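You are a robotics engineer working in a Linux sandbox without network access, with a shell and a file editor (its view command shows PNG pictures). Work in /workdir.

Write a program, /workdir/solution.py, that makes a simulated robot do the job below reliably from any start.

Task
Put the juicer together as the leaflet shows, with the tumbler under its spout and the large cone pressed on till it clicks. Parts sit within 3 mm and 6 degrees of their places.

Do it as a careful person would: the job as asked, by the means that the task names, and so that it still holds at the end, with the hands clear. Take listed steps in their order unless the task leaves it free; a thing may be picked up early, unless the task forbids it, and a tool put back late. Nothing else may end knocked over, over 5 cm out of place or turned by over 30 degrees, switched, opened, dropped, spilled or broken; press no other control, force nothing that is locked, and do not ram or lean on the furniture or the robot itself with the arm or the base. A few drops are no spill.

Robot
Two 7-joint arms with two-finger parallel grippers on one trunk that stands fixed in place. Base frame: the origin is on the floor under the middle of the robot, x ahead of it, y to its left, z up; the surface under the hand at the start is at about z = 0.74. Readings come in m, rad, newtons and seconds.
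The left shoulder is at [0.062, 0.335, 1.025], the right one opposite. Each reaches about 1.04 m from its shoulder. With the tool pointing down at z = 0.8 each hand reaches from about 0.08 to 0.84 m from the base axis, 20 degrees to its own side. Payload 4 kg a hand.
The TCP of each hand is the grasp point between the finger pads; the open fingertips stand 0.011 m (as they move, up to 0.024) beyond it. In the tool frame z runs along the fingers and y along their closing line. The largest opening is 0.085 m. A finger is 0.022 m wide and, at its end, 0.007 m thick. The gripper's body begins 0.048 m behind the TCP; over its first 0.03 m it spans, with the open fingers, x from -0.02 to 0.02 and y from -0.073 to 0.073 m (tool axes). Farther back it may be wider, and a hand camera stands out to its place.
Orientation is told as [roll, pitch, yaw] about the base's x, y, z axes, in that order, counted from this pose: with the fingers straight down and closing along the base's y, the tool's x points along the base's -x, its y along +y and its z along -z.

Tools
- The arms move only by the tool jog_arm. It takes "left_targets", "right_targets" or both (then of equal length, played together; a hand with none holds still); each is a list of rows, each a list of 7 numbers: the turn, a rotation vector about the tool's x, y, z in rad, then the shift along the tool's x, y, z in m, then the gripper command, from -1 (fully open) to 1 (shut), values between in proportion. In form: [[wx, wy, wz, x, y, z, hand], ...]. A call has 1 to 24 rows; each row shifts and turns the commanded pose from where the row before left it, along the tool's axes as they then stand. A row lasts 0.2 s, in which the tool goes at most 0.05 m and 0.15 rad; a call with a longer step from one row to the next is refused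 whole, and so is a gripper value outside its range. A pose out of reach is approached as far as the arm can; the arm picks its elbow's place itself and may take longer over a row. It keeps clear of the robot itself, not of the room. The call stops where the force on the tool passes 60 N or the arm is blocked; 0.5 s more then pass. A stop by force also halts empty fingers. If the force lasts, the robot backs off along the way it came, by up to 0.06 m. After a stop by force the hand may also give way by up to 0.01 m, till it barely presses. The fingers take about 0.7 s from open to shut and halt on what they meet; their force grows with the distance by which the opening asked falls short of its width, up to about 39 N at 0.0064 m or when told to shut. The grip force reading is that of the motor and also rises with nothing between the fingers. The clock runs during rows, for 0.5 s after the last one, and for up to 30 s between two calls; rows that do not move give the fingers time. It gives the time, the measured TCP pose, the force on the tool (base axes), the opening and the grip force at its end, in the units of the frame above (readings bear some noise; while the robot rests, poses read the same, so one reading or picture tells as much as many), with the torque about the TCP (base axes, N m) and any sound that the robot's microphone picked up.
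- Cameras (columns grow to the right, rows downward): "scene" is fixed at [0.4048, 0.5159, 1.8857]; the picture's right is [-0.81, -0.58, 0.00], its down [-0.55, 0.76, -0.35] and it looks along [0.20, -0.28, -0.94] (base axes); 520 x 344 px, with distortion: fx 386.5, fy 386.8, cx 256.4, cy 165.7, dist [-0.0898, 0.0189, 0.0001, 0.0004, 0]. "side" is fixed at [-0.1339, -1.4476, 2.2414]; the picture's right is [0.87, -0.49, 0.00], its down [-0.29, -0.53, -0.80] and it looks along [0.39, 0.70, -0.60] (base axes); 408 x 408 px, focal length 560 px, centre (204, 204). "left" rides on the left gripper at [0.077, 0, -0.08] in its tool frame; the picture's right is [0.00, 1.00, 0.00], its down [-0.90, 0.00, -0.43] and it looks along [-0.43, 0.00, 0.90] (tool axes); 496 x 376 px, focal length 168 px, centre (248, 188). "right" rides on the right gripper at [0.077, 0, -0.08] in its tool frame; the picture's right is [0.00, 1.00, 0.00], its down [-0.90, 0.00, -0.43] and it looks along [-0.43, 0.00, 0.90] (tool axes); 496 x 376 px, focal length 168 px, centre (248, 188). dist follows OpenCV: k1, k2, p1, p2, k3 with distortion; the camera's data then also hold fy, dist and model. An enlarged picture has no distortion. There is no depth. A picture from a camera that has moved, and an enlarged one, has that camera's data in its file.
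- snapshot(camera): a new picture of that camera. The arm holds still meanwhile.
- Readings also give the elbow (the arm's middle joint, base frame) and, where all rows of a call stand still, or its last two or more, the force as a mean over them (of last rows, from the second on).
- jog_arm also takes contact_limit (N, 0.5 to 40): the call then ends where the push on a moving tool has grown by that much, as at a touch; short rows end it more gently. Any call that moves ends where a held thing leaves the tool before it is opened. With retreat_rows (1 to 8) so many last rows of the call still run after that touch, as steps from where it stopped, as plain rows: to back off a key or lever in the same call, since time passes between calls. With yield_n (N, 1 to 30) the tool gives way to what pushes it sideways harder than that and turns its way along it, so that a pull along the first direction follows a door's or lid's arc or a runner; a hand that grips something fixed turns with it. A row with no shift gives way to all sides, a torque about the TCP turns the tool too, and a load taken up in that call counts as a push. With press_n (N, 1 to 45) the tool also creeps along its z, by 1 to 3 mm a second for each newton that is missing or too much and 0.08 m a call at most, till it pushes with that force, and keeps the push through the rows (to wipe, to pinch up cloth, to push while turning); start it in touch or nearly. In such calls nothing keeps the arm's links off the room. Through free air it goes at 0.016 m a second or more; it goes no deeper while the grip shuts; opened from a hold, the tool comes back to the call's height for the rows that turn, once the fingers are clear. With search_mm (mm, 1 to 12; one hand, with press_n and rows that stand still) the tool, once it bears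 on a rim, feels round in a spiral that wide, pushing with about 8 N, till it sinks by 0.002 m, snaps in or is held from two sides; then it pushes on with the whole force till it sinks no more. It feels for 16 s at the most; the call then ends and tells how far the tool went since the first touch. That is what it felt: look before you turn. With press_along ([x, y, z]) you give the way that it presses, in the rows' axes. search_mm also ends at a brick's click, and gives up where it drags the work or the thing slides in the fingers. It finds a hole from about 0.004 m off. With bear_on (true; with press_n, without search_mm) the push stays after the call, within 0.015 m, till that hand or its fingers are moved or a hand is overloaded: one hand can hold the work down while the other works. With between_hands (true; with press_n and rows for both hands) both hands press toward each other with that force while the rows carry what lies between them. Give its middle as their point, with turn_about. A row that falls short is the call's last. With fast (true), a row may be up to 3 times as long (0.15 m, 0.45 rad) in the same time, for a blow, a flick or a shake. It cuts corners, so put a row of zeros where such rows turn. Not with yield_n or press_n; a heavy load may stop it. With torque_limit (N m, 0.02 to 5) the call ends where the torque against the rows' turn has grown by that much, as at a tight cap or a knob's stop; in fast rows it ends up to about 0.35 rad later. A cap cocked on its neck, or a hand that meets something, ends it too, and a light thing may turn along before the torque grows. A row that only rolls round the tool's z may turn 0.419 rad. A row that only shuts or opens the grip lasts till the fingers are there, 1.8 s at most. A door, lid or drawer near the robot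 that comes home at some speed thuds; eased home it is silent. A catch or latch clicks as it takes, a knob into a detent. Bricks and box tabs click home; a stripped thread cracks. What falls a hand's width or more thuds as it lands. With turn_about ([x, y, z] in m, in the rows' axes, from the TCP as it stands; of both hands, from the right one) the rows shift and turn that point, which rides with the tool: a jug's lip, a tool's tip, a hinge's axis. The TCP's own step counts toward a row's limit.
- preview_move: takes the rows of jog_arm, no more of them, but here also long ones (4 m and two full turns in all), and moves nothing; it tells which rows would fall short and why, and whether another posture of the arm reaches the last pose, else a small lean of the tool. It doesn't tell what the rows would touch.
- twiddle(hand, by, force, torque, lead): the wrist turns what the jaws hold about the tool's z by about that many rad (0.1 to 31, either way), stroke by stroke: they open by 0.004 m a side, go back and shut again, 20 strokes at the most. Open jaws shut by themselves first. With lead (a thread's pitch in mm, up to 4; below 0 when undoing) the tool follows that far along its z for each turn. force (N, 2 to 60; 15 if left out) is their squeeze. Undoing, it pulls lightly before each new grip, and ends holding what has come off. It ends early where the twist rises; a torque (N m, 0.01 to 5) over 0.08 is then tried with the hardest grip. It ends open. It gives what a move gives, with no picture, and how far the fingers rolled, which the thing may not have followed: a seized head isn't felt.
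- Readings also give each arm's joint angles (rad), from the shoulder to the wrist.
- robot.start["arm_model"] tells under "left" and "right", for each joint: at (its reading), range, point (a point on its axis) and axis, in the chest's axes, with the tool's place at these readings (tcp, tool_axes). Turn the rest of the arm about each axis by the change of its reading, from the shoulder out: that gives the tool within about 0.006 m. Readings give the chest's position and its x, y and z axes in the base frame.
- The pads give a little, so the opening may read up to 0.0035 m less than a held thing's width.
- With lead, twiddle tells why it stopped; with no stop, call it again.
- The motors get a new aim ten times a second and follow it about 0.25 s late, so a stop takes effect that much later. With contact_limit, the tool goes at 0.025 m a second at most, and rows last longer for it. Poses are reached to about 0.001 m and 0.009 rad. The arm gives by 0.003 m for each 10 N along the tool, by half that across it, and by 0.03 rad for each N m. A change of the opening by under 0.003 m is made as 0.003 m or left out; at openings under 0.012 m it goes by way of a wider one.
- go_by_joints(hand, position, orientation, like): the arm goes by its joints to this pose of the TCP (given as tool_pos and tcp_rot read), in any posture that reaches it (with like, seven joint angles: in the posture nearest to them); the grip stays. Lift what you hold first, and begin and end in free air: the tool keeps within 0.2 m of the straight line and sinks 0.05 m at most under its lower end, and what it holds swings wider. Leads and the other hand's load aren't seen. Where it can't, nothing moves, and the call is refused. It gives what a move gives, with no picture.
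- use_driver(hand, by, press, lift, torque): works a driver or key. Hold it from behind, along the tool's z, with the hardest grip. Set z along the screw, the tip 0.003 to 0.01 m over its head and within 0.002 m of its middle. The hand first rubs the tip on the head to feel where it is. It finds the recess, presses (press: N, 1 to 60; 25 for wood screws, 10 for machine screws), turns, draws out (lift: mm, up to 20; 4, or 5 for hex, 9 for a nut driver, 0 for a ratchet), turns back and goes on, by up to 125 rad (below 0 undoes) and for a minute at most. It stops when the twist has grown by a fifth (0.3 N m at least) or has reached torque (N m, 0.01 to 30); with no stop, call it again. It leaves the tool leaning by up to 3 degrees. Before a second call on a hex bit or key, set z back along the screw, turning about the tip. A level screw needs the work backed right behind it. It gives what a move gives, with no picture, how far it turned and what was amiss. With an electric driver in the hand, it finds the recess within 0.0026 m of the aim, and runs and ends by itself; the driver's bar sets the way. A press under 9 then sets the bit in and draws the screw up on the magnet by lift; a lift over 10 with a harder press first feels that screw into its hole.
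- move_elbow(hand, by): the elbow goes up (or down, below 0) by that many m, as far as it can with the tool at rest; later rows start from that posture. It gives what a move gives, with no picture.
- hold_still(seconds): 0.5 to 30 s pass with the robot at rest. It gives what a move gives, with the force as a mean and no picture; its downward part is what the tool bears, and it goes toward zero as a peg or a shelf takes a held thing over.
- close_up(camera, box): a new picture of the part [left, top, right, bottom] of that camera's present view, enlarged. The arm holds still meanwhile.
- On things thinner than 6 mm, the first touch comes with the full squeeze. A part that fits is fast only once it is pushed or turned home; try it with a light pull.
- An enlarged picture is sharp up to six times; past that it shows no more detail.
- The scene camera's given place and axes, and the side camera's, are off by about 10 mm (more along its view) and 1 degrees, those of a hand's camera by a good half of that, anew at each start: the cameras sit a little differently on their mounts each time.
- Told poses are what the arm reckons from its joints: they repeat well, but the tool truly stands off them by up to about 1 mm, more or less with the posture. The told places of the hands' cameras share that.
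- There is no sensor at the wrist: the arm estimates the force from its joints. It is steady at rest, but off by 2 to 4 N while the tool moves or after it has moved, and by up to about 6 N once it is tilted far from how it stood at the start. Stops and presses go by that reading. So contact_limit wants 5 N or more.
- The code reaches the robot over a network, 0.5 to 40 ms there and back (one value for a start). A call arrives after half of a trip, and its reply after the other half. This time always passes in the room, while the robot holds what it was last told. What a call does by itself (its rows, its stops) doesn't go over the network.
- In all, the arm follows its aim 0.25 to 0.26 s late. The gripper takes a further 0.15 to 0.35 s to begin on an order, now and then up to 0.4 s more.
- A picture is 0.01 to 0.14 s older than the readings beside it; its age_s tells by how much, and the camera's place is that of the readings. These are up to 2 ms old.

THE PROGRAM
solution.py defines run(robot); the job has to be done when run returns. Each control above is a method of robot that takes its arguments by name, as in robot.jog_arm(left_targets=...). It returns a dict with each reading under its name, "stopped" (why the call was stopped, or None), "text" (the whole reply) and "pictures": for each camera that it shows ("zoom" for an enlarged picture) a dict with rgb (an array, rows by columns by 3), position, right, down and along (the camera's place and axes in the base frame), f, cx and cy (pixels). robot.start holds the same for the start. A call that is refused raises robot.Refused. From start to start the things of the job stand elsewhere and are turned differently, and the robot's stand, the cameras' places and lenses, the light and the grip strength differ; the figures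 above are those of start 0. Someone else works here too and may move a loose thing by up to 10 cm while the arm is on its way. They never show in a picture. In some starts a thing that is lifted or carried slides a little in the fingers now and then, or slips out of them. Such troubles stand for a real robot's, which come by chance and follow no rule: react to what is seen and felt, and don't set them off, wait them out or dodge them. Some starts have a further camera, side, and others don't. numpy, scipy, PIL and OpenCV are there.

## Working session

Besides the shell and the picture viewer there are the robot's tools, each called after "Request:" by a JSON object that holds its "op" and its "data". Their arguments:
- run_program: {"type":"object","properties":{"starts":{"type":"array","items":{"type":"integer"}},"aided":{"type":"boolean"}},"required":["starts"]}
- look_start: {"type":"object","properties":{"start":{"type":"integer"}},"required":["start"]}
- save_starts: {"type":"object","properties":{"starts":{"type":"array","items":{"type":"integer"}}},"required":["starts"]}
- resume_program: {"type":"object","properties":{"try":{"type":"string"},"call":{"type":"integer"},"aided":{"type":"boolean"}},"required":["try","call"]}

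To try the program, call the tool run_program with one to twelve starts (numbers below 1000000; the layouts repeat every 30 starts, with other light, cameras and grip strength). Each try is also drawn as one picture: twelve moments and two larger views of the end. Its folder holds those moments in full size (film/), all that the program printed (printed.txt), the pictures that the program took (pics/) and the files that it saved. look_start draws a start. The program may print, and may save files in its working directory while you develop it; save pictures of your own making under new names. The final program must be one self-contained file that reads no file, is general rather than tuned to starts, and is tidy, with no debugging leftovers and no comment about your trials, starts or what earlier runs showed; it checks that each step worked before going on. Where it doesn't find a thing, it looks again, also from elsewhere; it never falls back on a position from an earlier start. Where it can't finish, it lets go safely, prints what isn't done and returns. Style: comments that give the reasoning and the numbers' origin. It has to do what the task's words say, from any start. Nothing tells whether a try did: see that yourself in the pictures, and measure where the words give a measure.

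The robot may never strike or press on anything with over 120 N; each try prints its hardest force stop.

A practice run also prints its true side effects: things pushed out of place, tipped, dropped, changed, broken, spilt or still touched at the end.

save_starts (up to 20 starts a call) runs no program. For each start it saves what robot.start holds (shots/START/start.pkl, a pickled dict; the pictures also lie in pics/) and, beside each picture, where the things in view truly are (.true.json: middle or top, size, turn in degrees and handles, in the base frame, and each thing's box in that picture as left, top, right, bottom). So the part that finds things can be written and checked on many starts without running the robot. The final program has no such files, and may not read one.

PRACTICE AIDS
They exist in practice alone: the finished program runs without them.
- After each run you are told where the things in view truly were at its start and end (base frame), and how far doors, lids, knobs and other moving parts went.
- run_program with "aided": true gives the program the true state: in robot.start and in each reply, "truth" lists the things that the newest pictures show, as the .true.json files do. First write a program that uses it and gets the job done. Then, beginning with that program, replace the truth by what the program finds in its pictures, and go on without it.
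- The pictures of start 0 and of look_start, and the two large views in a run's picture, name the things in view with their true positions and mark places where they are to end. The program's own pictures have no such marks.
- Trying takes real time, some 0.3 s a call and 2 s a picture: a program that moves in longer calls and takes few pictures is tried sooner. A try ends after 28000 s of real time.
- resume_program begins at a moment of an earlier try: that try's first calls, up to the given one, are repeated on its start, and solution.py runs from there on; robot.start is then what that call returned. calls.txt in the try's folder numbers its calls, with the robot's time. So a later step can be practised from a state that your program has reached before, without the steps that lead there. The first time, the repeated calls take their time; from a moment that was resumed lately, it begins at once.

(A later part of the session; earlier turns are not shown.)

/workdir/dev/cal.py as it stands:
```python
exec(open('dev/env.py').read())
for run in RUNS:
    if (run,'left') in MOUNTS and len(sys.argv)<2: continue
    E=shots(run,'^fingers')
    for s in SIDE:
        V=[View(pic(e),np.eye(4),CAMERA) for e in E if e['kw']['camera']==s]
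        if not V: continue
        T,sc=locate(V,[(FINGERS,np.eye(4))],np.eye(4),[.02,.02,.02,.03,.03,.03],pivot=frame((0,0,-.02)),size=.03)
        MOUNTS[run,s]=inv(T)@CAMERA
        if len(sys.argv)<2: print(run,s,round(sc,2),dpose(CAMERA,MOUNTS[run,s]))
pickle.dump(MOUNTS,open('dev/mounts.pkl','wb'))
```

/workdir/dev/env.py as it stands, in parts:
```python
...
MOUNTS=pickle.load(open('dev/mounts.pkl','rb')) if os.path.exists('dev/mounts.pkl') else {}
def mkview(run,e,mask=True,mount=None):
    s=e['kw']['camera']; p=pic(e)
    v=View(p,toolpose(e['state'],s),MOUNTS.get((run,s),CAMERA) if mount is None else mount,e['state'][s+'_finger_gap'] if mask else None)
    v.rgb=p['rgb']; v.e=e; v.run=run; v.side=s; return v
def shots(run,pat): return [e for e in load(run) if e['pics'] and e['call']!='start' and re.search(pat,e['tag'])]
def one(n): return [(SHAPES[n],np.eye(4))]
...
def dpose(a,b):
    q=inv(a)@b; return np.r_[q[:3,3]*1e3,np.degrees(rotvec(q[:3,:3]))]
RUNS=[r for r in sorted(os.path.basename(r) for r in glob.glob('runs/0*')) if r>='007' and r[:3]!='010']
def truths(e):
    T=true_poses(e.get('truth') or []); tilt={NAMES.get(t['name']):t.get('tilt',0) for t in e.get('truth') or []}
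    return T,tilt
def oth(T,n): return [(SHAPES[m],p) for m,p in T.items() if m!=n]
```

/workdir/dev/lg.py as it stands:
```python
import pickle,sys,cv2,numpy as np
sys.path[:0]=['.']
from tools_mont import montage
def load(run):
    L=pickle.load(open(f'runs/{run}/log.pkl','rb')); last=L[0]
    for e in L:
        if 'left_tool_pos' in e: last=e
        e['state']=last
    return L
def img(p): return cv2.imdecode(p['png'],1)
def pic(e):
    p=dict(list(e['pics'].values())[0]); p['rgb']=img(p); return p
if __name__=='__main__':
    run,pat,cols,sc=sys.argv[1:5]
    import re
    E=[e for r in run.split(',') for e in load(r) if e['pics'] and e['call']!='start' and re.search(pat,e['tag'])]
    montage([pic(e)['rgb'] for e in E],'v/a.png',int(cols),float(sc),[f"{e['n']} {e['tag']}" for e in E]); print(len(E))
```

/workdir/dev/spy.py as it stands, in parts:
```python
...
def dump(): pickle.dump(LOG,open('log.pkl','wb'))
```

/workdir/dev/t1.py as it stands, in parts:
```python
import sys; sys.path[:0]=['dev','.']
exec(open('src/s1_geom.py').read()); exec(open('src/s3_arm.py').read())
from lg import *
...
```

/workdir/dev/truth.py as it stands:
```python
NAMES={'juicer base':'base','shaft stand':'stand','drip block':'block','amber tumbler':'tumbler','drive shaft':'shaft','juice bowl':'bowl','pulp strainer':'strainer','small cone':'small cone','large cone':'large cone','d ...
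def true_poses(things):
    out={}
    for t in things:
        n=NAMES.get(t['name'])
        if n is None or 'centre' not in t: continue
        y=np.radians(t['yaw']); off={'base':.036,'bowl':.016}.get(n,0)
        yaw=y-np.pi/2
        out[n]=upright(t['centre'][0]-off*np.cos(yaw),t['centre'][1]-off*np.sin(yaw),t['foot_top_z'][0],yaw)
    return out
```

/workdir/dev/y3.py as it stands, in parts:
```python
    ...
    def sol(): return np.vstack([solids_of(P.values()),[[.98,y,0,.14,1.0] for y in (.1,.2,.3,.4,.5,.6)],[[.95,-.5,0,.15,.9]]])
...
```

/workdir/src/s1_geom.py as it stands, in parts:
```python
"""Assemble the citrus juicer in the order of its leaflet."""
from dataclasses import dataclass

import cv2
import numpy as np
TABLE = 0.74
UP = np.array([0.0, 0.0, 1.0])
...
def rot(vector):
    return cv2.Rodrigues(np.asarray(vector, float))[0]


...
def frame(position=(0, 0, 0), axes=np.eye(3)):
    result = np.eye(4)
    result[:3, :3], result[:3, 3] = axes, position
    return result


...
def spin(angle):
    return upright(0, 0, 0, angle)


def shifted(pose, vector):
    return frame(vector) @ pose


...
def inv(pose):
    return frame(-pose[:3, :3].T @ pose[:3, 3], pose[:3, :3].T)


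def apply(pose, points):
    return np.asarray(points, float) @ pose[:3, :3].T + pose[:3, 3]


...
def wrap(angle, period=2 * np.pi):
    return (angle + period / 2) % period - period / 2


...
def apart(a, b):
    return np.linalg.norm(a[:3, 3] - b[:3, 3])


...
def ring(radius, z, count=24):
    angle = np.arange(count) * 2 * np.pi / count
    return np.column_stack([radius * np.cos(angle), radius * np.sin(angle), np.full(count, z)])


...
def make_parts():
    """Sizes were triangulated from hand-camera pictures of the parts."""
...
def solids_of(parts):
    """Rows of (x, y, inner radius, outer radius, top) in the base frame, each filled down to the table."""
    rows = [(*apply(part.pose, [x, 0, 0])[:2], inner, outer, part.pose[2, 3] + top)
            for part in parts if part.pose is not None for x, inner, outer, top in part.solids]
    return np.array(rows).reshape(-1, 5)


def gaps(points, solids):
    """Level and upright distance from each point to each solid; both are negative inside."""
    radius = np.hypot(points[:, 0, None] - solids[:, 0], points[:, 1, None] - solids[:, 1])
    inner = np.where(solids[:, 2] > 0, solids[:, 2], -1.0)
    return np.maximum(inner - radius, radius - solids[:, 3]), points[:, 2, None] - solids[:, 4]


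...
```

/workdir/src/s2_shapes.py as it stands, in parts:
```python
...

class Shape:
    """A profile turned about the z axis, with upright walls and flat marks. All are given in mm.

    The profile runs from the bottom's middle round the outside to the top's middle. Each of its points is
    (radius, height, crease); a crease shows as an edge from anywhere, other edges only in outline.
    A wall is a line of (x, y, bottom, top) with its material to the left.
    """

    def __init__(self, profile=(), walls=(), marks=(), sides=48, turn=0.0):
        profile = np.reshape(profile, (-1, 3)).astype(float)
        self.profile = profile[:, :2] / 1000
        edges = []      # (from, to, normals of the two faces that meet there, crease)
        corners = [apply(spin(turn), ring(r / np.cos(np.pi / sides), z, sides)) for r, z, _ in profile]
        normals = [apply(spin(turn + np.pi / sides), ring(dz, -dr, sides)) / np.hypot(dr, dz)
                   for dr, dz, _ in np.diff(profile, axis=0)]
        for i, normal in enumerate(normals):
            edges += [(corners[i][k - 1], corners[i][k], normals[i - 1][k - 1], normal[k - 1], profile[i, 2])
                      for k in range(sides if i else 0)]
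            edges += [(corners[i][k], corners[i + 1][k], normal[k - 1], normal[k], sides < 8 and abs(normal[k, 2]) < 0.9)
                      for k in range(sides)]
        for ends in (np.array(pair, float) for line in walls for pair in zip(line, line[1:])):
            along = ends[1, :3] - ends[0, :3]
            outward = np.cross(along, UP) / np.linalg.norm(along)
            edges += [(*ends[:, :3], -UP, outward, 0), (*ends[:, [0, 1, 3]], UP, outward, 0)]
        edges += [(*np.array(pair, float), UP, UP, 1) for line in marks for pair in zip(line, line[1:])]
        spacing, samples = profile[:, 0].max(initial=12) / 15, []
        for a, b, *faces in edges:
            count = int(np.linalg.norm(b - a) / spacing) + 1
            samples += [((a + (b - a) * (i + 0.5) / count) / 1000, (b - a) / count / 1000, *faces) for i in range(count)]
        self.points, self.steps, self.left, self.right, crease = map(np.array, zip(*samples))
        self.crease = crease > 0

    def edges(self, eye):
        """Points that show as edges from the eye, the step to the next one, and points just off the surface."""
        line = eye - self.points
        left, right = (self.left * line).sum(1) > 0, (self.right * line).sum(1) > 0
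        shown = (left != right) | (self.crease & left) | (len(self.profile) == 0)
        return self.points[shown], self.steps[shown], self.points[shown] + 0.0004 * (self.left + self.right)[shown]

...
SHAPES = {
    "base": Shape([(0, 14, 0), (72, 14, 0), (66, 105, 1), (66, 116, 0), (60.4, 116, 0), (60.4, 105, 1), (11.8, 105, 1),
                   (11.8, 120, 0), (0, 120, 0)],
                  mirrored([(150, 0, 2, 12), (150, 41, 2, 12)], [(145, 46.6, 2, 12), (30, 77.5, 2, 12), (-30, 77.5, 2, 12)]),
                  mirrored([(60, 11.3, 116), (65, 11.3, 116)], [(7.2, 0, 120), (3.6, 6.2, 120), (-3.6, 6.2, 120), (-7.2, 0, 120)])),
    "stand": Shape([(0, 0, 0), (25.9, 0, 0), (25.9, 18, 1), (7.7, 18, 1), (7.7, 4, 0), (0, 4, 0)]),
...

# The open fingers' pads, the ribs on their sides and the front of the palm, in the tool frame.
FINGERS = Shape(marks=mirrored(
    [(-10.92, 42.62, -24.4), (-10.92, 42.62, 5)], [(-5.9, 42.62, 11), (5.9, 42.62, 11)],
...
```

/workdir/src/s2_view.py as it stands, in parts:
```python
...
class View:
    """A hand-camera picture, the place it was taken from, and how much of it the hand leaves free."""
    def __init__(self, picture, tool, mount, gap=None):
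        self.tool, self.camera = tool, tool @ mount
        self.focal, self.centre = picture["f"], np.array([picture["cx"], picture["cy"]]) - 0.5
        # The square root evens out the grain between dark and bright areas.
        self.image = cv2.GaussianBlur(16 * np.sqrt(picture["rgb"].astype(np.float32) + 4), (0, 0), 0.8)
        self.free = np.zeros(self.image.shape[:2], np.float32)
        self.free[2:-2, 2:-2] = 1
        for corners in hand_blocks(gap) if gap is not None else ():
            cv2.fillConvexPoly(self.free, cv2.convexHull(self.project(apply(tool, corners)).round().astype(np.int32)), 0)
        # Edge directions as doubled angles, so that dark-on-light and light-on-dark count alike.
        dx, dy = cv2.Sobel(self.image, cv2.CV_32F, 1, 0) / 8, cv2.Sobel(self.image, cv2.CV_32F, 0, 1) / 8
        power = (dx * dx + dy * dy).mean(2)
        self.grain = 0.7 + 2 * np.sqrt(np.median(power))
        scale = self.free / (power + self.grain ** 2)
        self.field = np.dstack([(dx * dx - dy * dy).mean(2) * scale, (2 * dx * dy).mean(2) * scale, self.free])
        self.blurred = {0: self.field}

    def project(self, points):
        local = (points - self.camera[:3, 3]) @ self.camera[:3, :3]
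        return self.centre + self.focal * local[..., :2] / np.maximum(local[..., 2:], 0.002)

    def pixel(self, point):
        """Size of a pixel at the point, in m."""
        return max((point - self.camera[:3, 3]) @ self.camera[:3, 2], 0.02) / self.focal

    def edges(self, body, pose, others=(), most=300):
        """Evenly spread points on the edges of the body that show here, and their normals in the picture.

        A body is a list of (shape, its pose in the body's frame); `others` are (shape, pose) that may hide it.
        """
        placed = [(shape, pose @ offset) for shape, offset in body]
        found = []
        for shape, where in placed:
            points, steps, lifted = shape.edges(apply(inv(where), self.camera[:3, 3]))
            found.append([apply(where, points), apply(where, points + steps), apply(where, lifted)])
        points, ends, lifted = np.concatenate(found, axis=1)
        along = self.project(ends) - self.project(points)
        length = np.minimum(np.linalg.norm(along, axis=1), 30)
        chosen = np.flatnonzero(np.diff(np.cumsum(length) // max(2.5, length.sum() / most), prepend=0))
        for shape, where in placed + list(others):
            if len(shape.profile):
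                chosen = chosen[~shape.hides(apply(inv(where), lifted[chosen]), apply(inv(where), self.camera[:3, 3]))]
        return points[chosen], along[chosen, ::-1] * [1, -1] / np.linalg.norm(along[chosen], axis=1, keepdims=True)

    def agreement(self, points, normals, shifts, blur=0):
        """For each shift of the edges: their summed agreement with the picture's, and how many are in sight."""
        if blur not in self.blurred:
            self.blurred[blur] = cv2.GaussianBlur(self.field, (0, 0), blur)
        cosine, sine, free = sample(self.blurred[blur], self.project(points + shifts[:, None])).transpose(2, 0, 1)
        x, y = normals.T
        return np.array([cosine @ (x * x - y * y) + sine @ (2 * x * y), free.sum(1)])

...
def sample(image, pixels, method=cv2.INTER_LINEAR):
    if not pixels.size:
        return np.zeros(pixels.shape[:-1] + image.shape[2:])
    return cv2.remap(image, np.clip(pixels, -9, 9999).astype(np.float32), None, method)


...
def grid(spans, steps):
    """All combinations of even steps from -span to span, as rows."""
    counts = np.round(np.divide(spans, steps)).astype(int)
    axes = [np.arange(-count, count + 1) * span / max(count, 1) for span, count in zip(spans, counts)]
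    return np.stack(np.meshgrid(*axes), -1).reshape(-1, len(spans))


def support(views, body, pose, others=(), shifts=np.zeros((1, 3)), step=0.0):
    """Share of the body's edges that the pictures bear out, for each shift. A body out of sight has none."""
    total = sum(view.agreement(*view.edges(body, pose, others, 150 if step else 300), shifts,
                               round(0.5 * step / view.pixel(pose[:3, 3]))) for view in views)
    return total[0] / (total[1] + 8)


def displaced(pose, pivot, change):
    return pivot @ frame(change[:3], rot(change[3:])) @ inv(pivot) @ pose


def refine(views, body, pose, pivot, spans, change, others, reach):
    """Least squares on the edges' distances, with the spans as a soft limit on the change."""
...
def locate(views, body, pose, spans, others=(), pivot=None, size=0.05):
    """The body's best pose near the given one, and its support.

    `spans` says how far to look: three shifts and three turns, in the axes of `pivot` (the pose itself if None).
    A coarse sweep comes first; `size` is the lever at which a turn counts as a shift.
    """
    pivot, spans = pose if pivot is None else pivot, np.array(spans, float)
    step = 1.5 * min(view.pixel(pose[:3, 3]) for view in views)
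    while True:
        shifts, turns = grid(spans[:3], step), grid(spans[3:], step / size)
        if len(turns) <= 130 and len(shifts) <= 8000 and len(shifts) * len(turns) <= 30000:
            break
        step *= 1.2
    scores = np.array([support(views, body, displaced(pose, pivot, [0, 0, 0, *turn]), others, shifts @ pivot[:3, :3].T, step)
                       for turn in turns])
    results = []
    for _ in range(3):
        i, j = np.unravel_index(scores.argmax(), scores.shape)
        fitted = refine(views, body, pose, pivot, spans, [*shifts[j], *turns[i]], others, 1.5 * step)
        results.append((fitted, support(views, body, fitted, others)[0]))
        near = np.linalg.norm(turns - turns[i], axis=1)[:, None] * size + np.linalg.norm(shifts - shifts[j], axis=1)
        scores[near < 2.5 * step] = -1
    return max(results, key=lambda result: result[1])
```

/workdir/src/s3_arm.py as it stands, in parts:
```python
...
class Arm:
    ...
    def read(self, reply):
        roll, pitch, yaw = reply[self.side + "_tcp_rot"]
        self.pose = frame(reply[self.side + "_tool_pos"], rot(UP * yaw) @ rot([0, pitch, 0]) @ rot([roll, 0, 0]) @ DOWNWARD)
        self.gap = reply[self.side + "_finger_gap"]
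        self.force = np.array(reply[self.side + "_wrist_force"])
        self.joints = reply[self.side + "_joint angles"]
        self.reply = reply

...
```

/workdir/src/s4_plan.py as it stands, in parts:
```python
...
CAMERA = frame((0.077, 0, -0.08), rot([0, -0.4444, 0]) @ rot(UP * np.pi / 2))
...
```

```bash
cd /workdir; python - <<'E'
s=open('src/s2_shapes.py').read()
s=s.replace('''# The open fingers''','''# A ring (radius, height) on each part, and its colour there against the grey table: the logarithms of
# brightness, red over green and green over blue, each as (middle, spread) over many lights and cameras.
COLOURS = {
    "base": (0.063, 0.116, [(-0.8, 0.5), (0.05, 0.2), (0.0, 0.2)]),
    "stand": (0.018, 0.018, [(0.3, 0.3), (0.08, 0.15), (0.25, 0.13)]),
    "block": (0.012, 0.012, [(-0.5, 0.4), (0.0, 0.12), (-0.04, 0.12)]),
    "tumbler": (0.010, 0.040, [(-0.9, 1.0), (0.55, 0.3), (1.7, 0.8)]),
    "shaft": (0.002, 0.033, [(0.0, 2.0), (0.0, 0.4), (0.0, 0.4)]),
    "bowl": (0.040, 0.010, [(0.2, 0.3), (0.0, 0.15), (0.05, 0.15)]),
    "strainer": (0.022, 0.003, [(0.0, 0.6), (0.07, 0.2), (0.05, 0.2)]),
    "small cone": (0.007, 0.020, [(-0.25, 0.7), (0.12, 0.18), (1.4, 0.55)]),
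    "large cone": (0.010, 0.025, [(-0.5, 0.6), (0.68, 0.25), (1.15, 0.55)]),
    "cover": (0.005, 0.072, [(-1.05, 0.5), (0.05, 0.2), (0.0, 0.2)]),
}

# The open fingers''')
open('src/s2_shapes.py','w').write(s)
s=open('src/s2_view.py').read()
s=s.replace('''        self.blurred = {0: self.field}
''','''        self.blurred = {0: self.field}

    @cached_property
    def colours(self):
        """Brightness and tints as in COLOURS, with the free share as a fourth channel."""
        logs = 2 * np.log(self.image) @ np.array([[1 / 3, 1, 0], [1 / 3, -1, 1], [1 / 3, 0, -1]], np.float32)
        picture = np.dstack([logs, self.free])
        table = sample(picture, self.project(WORKTOP + grid([0.2, 0.4, 0], 0.01))[None])[0]
        return picture - [*np.median(table[table[:, 3] > 0.99, :3], axis=0), 0]
''')
s+='''

def likeness(views, name, pose, shifts=np.zeros((1, 3))):
    """From 0 to 1: how well the colours suit the part, for each shift of the pose."""
    radius, height, colour = COLOURS[name]
    middle, spread = np.transpose(colour)
    points = apply(pose, ring(radius, height, 6)) + shifts[:, None]
    seen = np.concatenate([sample(view.colours, view.project(points)) for view in views], axis=1)
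    fit = np.exp(-(((seen[..., :3] - middle) / spread) ** 4).sum(-1))
    return (fit * seen[..., 3]).sum(1) / (seen[..., 3].sum(1) + 0.5)


def scan(views, name, rests, centre, spans, others=(), allowed=lambda pose: True):
    """The part's best pose in an area of the table and a score from 0 to 1.

    `rests` are the poses it may have at the origin. The area is swept in tiles, within which the outline of
    the part hardly changes.
    """
    body, step = [(SHAPES[name], np.eye(4))], 0.004
    shifts, found = grid([0.04, 0.04, 0], step), []
    for middle in centre + grid([*spans, 0], 0.08):
        near = sorted(views, key=lambda view: np.linalg.norm(view.camera[:3, 3] - middle))[:4]
        for rest in rests:
            pose = shifted(rest, middle)
            scores = likeness(near, name, pose, shifts)
            likely = shifts[scores > 0.25]
            if len(likely):
                scores = np.sqrt(scores[scores > 0.25]) * support(near, body, pose, others, likely, step)
                found.append((scores.max(), shifted(pose, likely[scores.argmax()]), near))
    results = [(None, 0.0)]
    for _, pose, near in sorted((item for item in found if allowed(item[1])), key=lambda item: -item[0])[:5]:
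        turn = np.pi if name in ("base", "bowl") else 0.3 * (len(rests) > 1)
        pose, share = locate(near, body, pose, [0.006, 0.006, 0, 0, 0, turn], others, frame(pose[:3, 3]), 0.08)
        results.append((pose, share * np.sqrt(likeness(near, name, pose)[0])))
    return max(results, key=lambda result: result[1])
'''
open('src/s2_view.py','w').write(s)
s=open('src/s1_geom.py').read()
s=s.replace("from dataclasses import dataclass\n","from dataclasses import dataclass\nfrom functools import cached_property\n")
s=s.replace("UP = np","WORKTOP = np.array([0.62, 0.08, TABLE])     # middle of the area that the two hands serve\nUP = np",1)
open('src/s1_geom.py','w').write(s)
E
cat > dev/t5.py <<'E'
exec(open('dev/env.py').read())
order=['base','bowl','strainer','cover','tumbler','large cone','small cone','stand','block']
R={n:[] for n in order}
for run in [r for r in RUNS if re.search(sys.argv[1],r)]:
    V=[mkview(run,e) for e in shots(run,'^survey')]; T={}
    for v in V: T.update(truths(v.e)[0])
    P=make_parts(); out=[]; t0=time.time()
    for n in order:
        t=time.time(); O=[(SHAPES[m],p.pose) for m,p in P.items() if p.pose is not None]; sol=solids_of(P.values())
        free=lambda pose: not len(sol) or gaps(pose[None,:3,3],np.c_[sol[:,:2],0*sol[:,2],sol[:,3:]])[0].min()>.6*P[n].radius
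        rests=[spin(k*np.pi/6) for k in range(6)] if n=='block' else [np.eye(4)]
        pose,sc=scan(V,n,rests,WORKTOP,[.32,.56],O,free); t=time.time()-t
        p2,s2=scan(V,n,rests,WORKTOP,[.32,.56],O,lambda q:free(q) and apart(q,T[n])>.035) if len(sys.argv)>2 else (None,0)
        P[n].pose=pose; d=dpose(T[n],pose) if pose is not None else np.full(6,999.)
        yaw=np.degrees(wrap(np.radians(d[5]),np.pi if n=='block' else 2*np.pi)) if n in('base','bowl','block') else 0
        R[n].append([sc,s2,np.hypot(*d[:2]),abs(yaw),t])
        if np.hypot(*d[:2])>5 or abs(yaw)>5 or s2>.75*sc: print(run,n,round(sc,2),round(s2,2),d,None if p2 is None else p2[:2,3])
for n,a in R.items(): a=np.array(a); print(f'{n:11} score',np.percentile(a[:,0],[0,50]),'second',np.percentile(a[:,1],[50,100]),'err',np.percentile(a[:,2],[50,100]),'yaw',a[:,3].max().round(1),'t',a[:,4].mean().round(1))
E
(python dev/t5.py '009_start(0|1|2|4|5|7)$|011' 2 > v/o1.txt &) ; python dev/t5.py '009_start(9|11|12|13|14|17)|012' 2; sleep 8; cat v/o1.txt
```

```text
009_start11 bowl 0.57 0.41 [  -0.85   -4.3     0.      0.      0.   -132.92] [0.62 0.56]
009_start11 strainer 0.61 0.47 [   0.82    1.59    0.      0.      0.   -172.  ] [0.63 0.56]
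009_start11 block 0.26 0.26 [355.48 -76.05   0.     0.     0.   -24.31] [0.82 0.28]
009_start12 bowl 0.59 0.26 [   1.13   -1.82    0.      0.      0.   -142.88] [0.76 0.4 ]
009_start13 bowl 0.6 0.38 [  -0.43   -1.43    0.      0.      0.   -173.46] [0.73 0.34]
009_start13 block 0.38 0.38 [-31.2   -0.33   0.     0.     0.   177.36] [0.49 0.25]
009_start14 bowl 0.63 0.4 [-0.88 -5.21  0.    0.    0.   -0.82] [0.66 0.58]
009_start14 strainer 0.5 0.47 [  3.68  -1.65   0.     0.     0.   -90.  ] [0.67 0.58]
009_start14 block 0.22 0.22 [210.2  123.04   0.     0.     0.   129.75] [0.74 0.25]
009_start17 bowl 0.59 0.37 [   0.18   -2.32    0.      0.      0.   -163.29] [0.59 0.36]
009_start17 block 0.31 0.28 [ -1.76  -0.46   0.     0.     0.   179.74] [ 0.74 -0.04]
009_start9 strainer 0.58 0.5 [  0.68   2.08   0.     0.     0.   172.  ] [0.63 0.54]
009_start9 block 0.28 0.28 [-36.2   -0.49   0.     0.     0.   174.29] [0.5  0.27]
012_start4 bowl 0.62 0.34 [   1.01   -3.75    0.      0.      0.   -149.39] [0.69 0.39]
012_start4 block 0.22 0.22 [-398.59    8.54    0.      0.      0.    170.8 ] [0.82 0.07]
012_start9 bowl 0.6 0.42 [  -1.17   -2.12    0.      0.      0.   -150.36] [0.63 0.54]
012_start9 block 0.27 0.27 [ 26.35 831.17   0.     0.     0.   156.01] [ 0.9  -0.47]
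base        score [0.61 0.68] second [0.14 0.16] err [1.77 3.76] yaw 0.8 t 3.0
bowl        score [0.57 0.6 ] second [0.39 0.44] err [3.15 5.29] yaw 173.5 t 4.8
strainer    score [0.5  0.65] second [0.46 0.5 ] err [2.32 4.03] yaw 0.0 t 2.8
cover       score [0.75 0.8 ] second [0.09 0.12] err [3.2  4.99] yaw 0.0 t 1.1
tumbler     score [0.41 0.54] second [0.19 0.23] err [1.55 4.04] yaw 0.0 t 1.1
large cone  score [0.61 0.7 ] second [0.   0.08] err [2.74 4.59] yaw 0.0 t 0.8
small cone  score [0.61 0.64] second [0. 0.] err [2.38 3.64] yaw 0.0 t 0.7
stand       score [0.53 0.61] second [0.03 0.17] err [2.2  3.34] yaw 0.0 t 1.0
block       score [0.22 0.28] second [0.27 0.38] err [139.88 831.58] yaw 50.2 t 8.1
009_start0 bowl 0.63 0.28 [  1.72  -3.35   0.     0.     0.   177.21] [0.76 0.57]
009_start0 block 0.39 0.23 [17.88  3.86  0.    0.    0.   -0.28] [ 0.98 -0.38]
009_start1 bowl 0.58 0.36 [  0.03   2.98   0.     0.     0.   -10.3 ] [0.61 0.33]
009_start1 block 0.25 0.22 [ 2.78 32.64  0.    0.    0.   89.02] [0.88 0.01]
009_start2 bowl 0.61 0.32 [   0.62   -1.65    0.      0.      0.   -143.28] [0.75 0.47]
009_start2 block 0.29 0.29 [623.43 103.98   0.     0.     0.    68.79] [ 0.88 -0.51]
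009_start4 bowl 0.56 0.36 [   1.01   -3.89    0.      0.      0.   -157.32] [0.68 0.39]
009_start4 block 0.24 0.24 [-415.77 -120.49    0.      0.      0.    161.74] [0.81 0.2 ]
009_start5 strainer 0.58 0.49 [  -0.01   -1.36    0.      0.      0.   -170.  ] [0.56 0.46]
009_start5 block 0.27 0.27 [529.86 623.84   0.     0.     0.   118.89] [ 0.94 -0.47]
009_start7 strainer 0.53 0.41 [  2.39   0.28   0.     0.     0.   173.  ] [0.62 0.43]
009_start7 block 0.26 0.26 [182.55 278.6    0.     0.     0.    89.74] [0.7  0.11]
011_start2 block 0.29 0.29 [580.51 180.18   0.     0.     0.   165.98] [ 0.93 -0.44]
011_start9 bowl 0.6 0.42 [  -1.32   -2.17    0.      0.      0.   -152.  ] [0.63 0.54]
011_start9 block 0.28 0.28 [ 29.9  837.25   0.     0.     0.   149.91] [ 0.9  -0.47]
base        score [0.58 0.7 ] second [0.15 0.17] err [1.8  3.99] yaw 0.6 t 2.9
bowl        score [0.56 0.61] second [0.36 0.42] err [2.76 4.13] yaw 177.2 t 4.6
strainer    score [0.53 0.61] second [0.41 0.49] err [2.09 3.24] yaw 0.0 t 2.8
cover       score [0.65 0.76] second [0.1  0.13] err [2.81 3.95] yaw 0.0 t 1.1
tumbler     score [0.37 0.55] second [0.15 0.23] err [1.69 2.71] yaw 0.0 t 1.1
large cone  score [0.51 0.66] second [0.   0.16] err [2.71 4.74] yaw 0.0 t 0.7
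small cone  score [0.45 0.65] second [0. 0.] err [2.31 2.73] yaw 0.0 t 0.7
stand       score [0.48 0.55] second [0.04 0.12] err [1.66 3.93] yaw 0.0 t 1.0
block       score [0.24 0.28] second [0.26 0.29] err [520.35 837.79] yaw 89.7 t 8.4
```

```bash
cd /workdir; cat > dev/t6.py <<'E'
exec(open('dev/env.py').read())
D=[]
for run in RUNS:
    d=[]
    for e in shots(run,'^survey'):
        v=mkview(run,e); T,_=truths(e)
        for n in('base','bowl','strainer','tumbler','stand','large cone','cover'):
            if n not in T: continue
            c=apply(T[n],[0,0,.04]); u=v.project(c)
            if not(40<u[0]<456 and 40<u[1]<215): continue
            P,sc=locate([v],one(n),T[n],[.006,.006,0,0,0,0],oth(T,n))
            if sc>.5: d.append([*(u-v.centre),*(v.project(apply(P,[0,0,.04]))-u),v.side=='left'])
    d=np.array(d); D.append(d)
    print(run,[(d[d[:,4]==k,2:4].mean(0),d[d[:,4]==k,2:4].std(0)) for k in(1,0)])
D=np.concatenate(D); print(len(D),np.polyfit(D[:,0]/100,D[:,2],1),np.polyfit(D[:,1]/100,D[:,3],2))
E
python dev/t6.py | sed 's/array//g'
```

```text
007_start2 [(([-0.53, -0.32]), ([0.36, 0.39])), (([-0.05, -0.72]), ([0.5 , 0.46]))]
007_start4 [(([-0.27, -1.26]), ([0.29, 0.2 ])), (([ 0.01, -0.61]), ([0.22, 0.3 ]))]
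007_start5 [(([ 0.2 , -1.05]), ([0.92, 0.26])), (([ 0.35, -1.21]), ([0.56, 0.62]))]
008_start0 [(([-0.35, -0.8 ]), ([0.31, 0.26])), (([-0.04, -0.7 ]), ([0.52, 0.3 ]))]
008_start10 [(([-0.13, -1.58]), ([0.48, 0.51])), (([-0.18, -0.87]), ([0.51, 0.42]))]
008_start3 [(([-0.12, -1.83]), ([0.69, 0.5 ])), (([-0.44, -0.87]), ([0.36, 0.3 ]))]
008_start6 [(([ 0.17, -1.45]), ([0.65, 0.37])), (([-0.32, -0.6 ]), ([0.21, 0.22]))]
008_start8 [(([-0.33, -1.19]), ([0.49, 0.45])), (([-0.26, -0.62]), ([0.45, 0.27]))]
008_start9 [(([-0.08, -1.42]), ([0.52, 0.76])), (([-0.18, -1.27]), ([0.44, 0.55]))]
009_start0 [(([ 0.14, -1.08]), ([0.25, 0.33])), (([-0.19, -0.87]), ([0., 0.]))]
009_start1 [(([ 0.49, -0.94]), ([0.18, 0.43])), (([ 0.05, -0.8 ]), ([0.14, 0.26]))]
009_start11 [(([ 0.27, -1.67]), ([0.85, 0.42])), (([ 0.4 , -0.77]), ([0.22, 0.28]))]
009_start12 [(([ 0.16, -0.96]), ([0.23, 0.24])), (([-0.3 , -0.92]), ([0.35, 0.24]))]
009_start13 [(([ 0.46, -0.44]), ([0.25, 0.13])), (([-0.31, -1.24]), ([0.28, 0.23]))]
009_start14 [(([ 0.85, -1.63]), ([0.45, 0.29])), (([-0.28, -0.65]), ([0.52, 0.18]))]
009_start17 [(([ 0.77, -0.39]), ([0.26, 0.56])), (([-0.25, -1.52]), ([0.43, 0.52]))]
009_start2 [(([ 0.02, -0.86]), ([0.34, 0.28])), (([-0.14, -0.89]), ([0.58, 0.4 ]))]
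009_start4 [(([ 0.62, -1.27]), ([0.38, 0.33])), (([-0.34, -0.73]), ([0.24, 0.21]))]
009_start5 [(([ 0.21, -1.  ]), ([0.24, 0.24])), (([-0.25, -1.17]), ([0.34, 0.51]))]
009_start7 [(([-0.01, -1.5 ]), ([0.24, 0.4 ])), (([ 0.18, -0.98]), ([0.19, 0.3 ]))]
009_start9 [(([ 0.6 , -0.99]), ([0.43, 0.66])), (([-0.26, -1.16]), ([0.23, 0.11]))]
011_start2 [(([ 0.12, -1.06]), ([0.27, 0.29])), (([-0.19, -1.21]), ([0.51, 0.43]))]
011_start9 [(([ 0.39, -0.9 ]), ([0.76, 0.32])), (([-0.45, -1.47]), ([0.35, 0.11]))]
012_start4 [(([ 0.44, -1.36]), ([0.24, 0.24])), (([-0.23, -0.84]), ([0.17, 0.29]))]
012_start9 [(([ 0.72, -0.75]), ([0.58, 0.42])), (([-0.2 , -1.25]), ([0.23, 0.17]))]
412 [ 0.31 -0.07] [-0.33  0.07 -0.9 ]
```

```bash
cd /workdir; cat > dev/t7.py <<'E'
exec(open('dev/env.py').read())
rows=[];rhs=[];kind=[]
for run in RUNS:
    for e in shots(run,'^(survey|pre |shape |base before)'):
        v=mkview(run,e); T,tl=truths(e); far=e['tag']=='survey'
        for n in('base','bowl','strainer','tumbler','stand','block') if not far else('base','bowl','strainer','tumbler','stand','large cone','cover'):
            if n not in T or tl[n]>.5 or T[n][2,3]>.741: continue
            c=apply(T[n],[0,0,{'base':.11,'stand':.018,'block':.016,'tumbler':.06}.get(n,.04)]); u=v.project(c); q=apply(inv(v.camera),c)
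            if not(60<u[0]<436 and 60<u[1]<316) or sample(v.free,u[None,None])[0,0]<1: continue
            if not far and q[2]>.3: continue
            C=frame(c,v.camera[:3,:3]); P=refine([v],one(n),T[n],C,np.array([.006,.006,.006,0,0,0]),np.zeros(6),oth(T,n),.004)
            if support([v],one(n),P,oth(T,n))[0]<.55: continue
            d=(P[:3,3]-T[n][:3,3])@v.camera[:3,:3]   # seen minus true, camera axes
            ray=q/np.linalg.norm(q); W=(np.eye(3)-np.outer(ray,ray))/np.hypot(.0006,.002*q[2])+np.outer(ray,ray)/(.001+.05*q[2]**2)
            J=np.c_[np.eye(3),np.cross(np.eye(3),q).T]
            rows.append(W@J); rhs.append(W@d); kind.append(q[2])
A=np.concatenate(rows); b=np.concatenate(rhs); w=np.ones(len(b))
for _ in range(5): x=np.linalg.lstsq(A*w[:,None],b*w,rcond=None)[0]; r=b-A@x; w=1/np.sqrt(1+(r/2)**2)
print(len(kind),np.histogram(kind,[0,.1,.15,.2,.3,1])[0],x[:3]*1e3,np.degrees(x[3:]),np.sqrt(np.diag(np.linalg.inv(A.T@A)))*[1e3,1e3,1e3,57,57,57],np.sqrt(np.mean(b**2)),np.sqrt(np.mean(r**2)))
print('mean mount',np.mean([dpose(CAMERA,M) for M in MOUNTS.values()],0))
K=CAMERA@frame(x[:3],rot(x[3:]))@inv(CAMERA); print('in tool frame',dpose(np.eye(4),K)); pickle.dump(K,open('dev/K.pkl','wb'))
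E
python dev/t7.py
```

```text
714 [  0   1  85 100 528] [ 0.02  0.63 -0.47] [ 0.37 -0.02 -0.02] [0.09 0.09 0.08 0.01 0.01 0.01] 1.4078110663852708 0.8130087445707734
mean mount [ 0.12  0.74 -0.32  0.33  0.1   0.06]
in tool frame [ 0.16 -0.01 -0.19  0.03  0.37 -0.01]
```

```bash
cd /workdir; python - <<'E'
import re,numpy as np,textwrap
s=open('src/s2_shapes.py').read()
a=s.index('FINGERS = Shape(')
def f(m):
    x,y,z=map(float,m.groups()); return f"({round(x-.00646*z-.16,2):g}, {y:g}, {round(z+.00646*x+.19,2):g})"
s=s[:a]+re.sub(r'\((-?[\d.]+), (-?[\d.]+), (-?[\d.]+)\)',f,s[a:])
open('src/s2_shapes.py','w').write(s); print(s[a:])

s=open('src/s2_shapes.py').read()
s=s.replace("edges += [(*np.array(pair, float), UP, UP, 1) for line in marks","edges += [(*np.array(pair, float), UP, UP, MARK) for line in marks")
s=s.replace("self.points, self.steps, self.left, self.right, crease = map(np.array, zip(*samples))\n        self.crease = crease > 0\n","self.points, self.steps, self.left, self.right, self.kind = map(np.array, zip(*samples))\n")
s=s.replace("def edges(self, eye):","def edges(self, eye, marks):")
s=s.replace("shown = (left != right) | (self.crease & left) | (len(self.profile) == 0)","shown = (left != right) | (left & (self.kind == 1)) | ((left | (len(self.profile) == 0)) & (self.kind == MARK) & marks)")
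s=s.replace("class Shape:","MARK = 2\n\n\nclass Shape:")
open('src/s2_shapes.py','w').write(s)
s=open('src/s2_view.py').read()
s=s.replace("shape.edges(apply(inv(where), self.camera[:3, 3]))","shape.edges(apply(inv(where), self.camera[:3, 3]), self.pixel(where[:3, 3]) < 0.0012)")
a=s.index('def support('); b=s.index('def displaced')
s=s[:a]+'''def agreement(views, body, pose, others, shifts=np.zeros((1, 3)), step=0.0):
    """As View.agreement, over several views, with the pictures blurred to suit the step between the shifts."""
    return sum(view.agreement(*view.edges(body, pose, others, 150 if step else 300), shifts,
                              round(0.5 * step / view.pixel(pose[:3, 3]))) for view in views)


def support(*arguments):
    """Share of the body's edges that the pictures bear out. A body out of sight has none."""
    agreed, in_sight = agreement(*arguments)
    return agreed / (in_sight + 8)


'''+s[b:]
a=s.index('    scores = np.array([support('); b=s.index('def likeness')
s=s[:a]+'''    scores = np.array([agreement(views, body, displaced(pose, pivot, [0, 0, 0, *turn]), others,
                                 shifts @ pivot[:3, :3].T, step)[0] for turn in turns])
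    results = []
    for _ in range(3):
        i, j = np.unravel_index(scores.argmax(), scores.shape)
        results.append(refine(views, body, pose, pivot, spans, [*shifts[j], *turns[i]], others, 1.5 * step))
        near = np.linalg.norm(turns - turns[i], axis=1)[:, None] * size + np.linalg.norm(shifts - shifts[j], axis=1)
        scores[near < 2.5 * step] = -1
    best = max(results, key=lambda fitted: np.dot([1, -0.25], agreement(views, body, fitted, others)))
    return best, support(views, body, best, others)[0]


'''+s[b:]
open('src/s2_view.py','w').write(s)
s=open('dev/t5.py').read()
s=s.replace("order=['base','bowl','strainer','cover',","order=['base','cover','bowl','strainer',")
open('dev/t5.py','w').write(s)
E
python dev/cal.py all; (python dev/t5.py '009_start(0|1|2|4|5|7)$|011' 2 > v/o1.txt &) ; python dev/t5.py '009_start(9|11|12|13|14|17)|012' 2; sleep 8; cat v/o1.txt
```

```text
FINGERS = Shape(marks=mirrored(
    [(-10.92, 42.62, -24.28), (-11.11, 42.62, 5.12)], [(-6.13, 42.62, 11.15), (5.67, 42.62, 11.23)],
    [(10.92, 44.21, -24.14), (10.72, 44.21, 6.26)], [(10.92, 49.3, -24.14), (10.77, 49.3, -0.74)],
    [(9.34, 43.6, 9.89), (9.34, 48.5, 9.89)], [(10.93, 45, -26.18), (10.93, 48.5, -26.18)],
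    [(9.67, 9, -48), (9.67, 14.5, -48)], [(9.68, 1.5, -49.74), (9.67, 7, -48.26)],
    [(9.68, 15.53, -48.75), (9.69, 15.53, -50.95)]))

009_start12 block 0.46 0.21 [-0.73 -0.24  0.    0.    0.   89.82] [0.84 0.32]
009_start13 block 0.48 0.25 [ -1.93   1.71   0.     0.     0.   -89.86] [0.82 0.31]
009_start9 block 0.46 0.21 [ -2.03   0.66   0.     0.     0.   -89.86] [0.81 0.2 ]
012_start4 block 0.37 0.18 [ -2.45  -0.65   0.     0.     0.   -89.33] [0.81 0.15]
base        score [0.7  0.75] second [0.14 0.18] err [1.21 1.97] yaw 0.5 t 3.2
cover       score [0.76 0.82] second [0.12 0.17] err [1.11 2.11] yaw 0.0 t 1.0
bowl        score [0.59 0.61] second [0.2  0.26] err [1.71 2.91] yaw 0.9 t 5.9
strainer    score [0.61 0.69] second [0.24 0.26] err [1.   1.61] yaw 0.0 t 3.2
tumbler     score [0.43 0.52] second [0.19 0.25] err [2.33 3.48] yaw 0.0 t 1.2
large cone  score [0.66 0.74] second [0.  0.1] err [1.08 1.75] yaw 0.0 t 0.8
small cone  score [0.61 0.65] second [0. 0.] err [1.3  1.79] yaw 0.0 t 0.7
stand       score [0.62 0.68] second [0.03 0.16] err [1.13 1.87] yaw 0.0 t 1.1
block       score [0.37 0.46] second [0.21 0.25] err [2.   2.58] yaw 89.9 t 5.4
009_start1 bowl 0.6 0.26 [  2.79   1.8    0.     0.     0.   -73.07] [ 0.87 -0.29]
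009_start1 block 0.29 0.2 [-0.06  1.87  0.    0.    0.   93.94] [0.86 0.  ]
009_start2 block 0.47 0.24 [ 0.61 -0.01  0.    0.    0.   90.34] [0.97 0.61]
009_start5 block 0.39 0.19 [-0.37  1.36  0.    0.    0.   90.28] [0.81 0.64]
009_start7 block 0.31 0.17 [ 3.45  1.12  0.    0.    0.   90.36] [0.89 0.55]
011_start2 block 0.52 0.27 [ 0.61  0.76  0.    0.    0.   90.11] [0.98 0.61]
011_start9 block 0.46 0.23 [ -1.42   1.65   0.     0.     0.   -90.08] [0.81 0.19]
base        score [0.7  0.75] second [0.16 0.17] err [0.64 1.66] yaw 0.8 t 3.2
cover       score [0.71 0.76] second [0.12 0.22] err [1.24 1.78] yaw 0.0 t 1.0
bowl        score [0.6  0.63] second [0.21 0.26] err [1.62 3.32] yaw 73.1 t 5.7
strainer    score [0.62 0.67] second [0.23 0.26] err [1.08 1.49] yaw 0.0 t 3.2
tumbler     score [0.34 0.53] second [0.16 0.24] err [2.18 3.57] yaw 0.0 t 1.2
large cone  score [0.49 0.69] second [0.   0.14] err [0.76 1.79] yaw 0.0 t 0.7
small cone  score [0.44 0.66] second [0. 0.] err [0.99 2.53] yaw 0.0 t 0.8
stand       score [0.55 0.65] second [0.04 0.1 ] err [0.98 1.36] yaw 0.0 t 1.1
block       score [0.29 0.42] second [0.21 0.27] err [2.02 4.4 ] yaw 89.9 t 5.6
```

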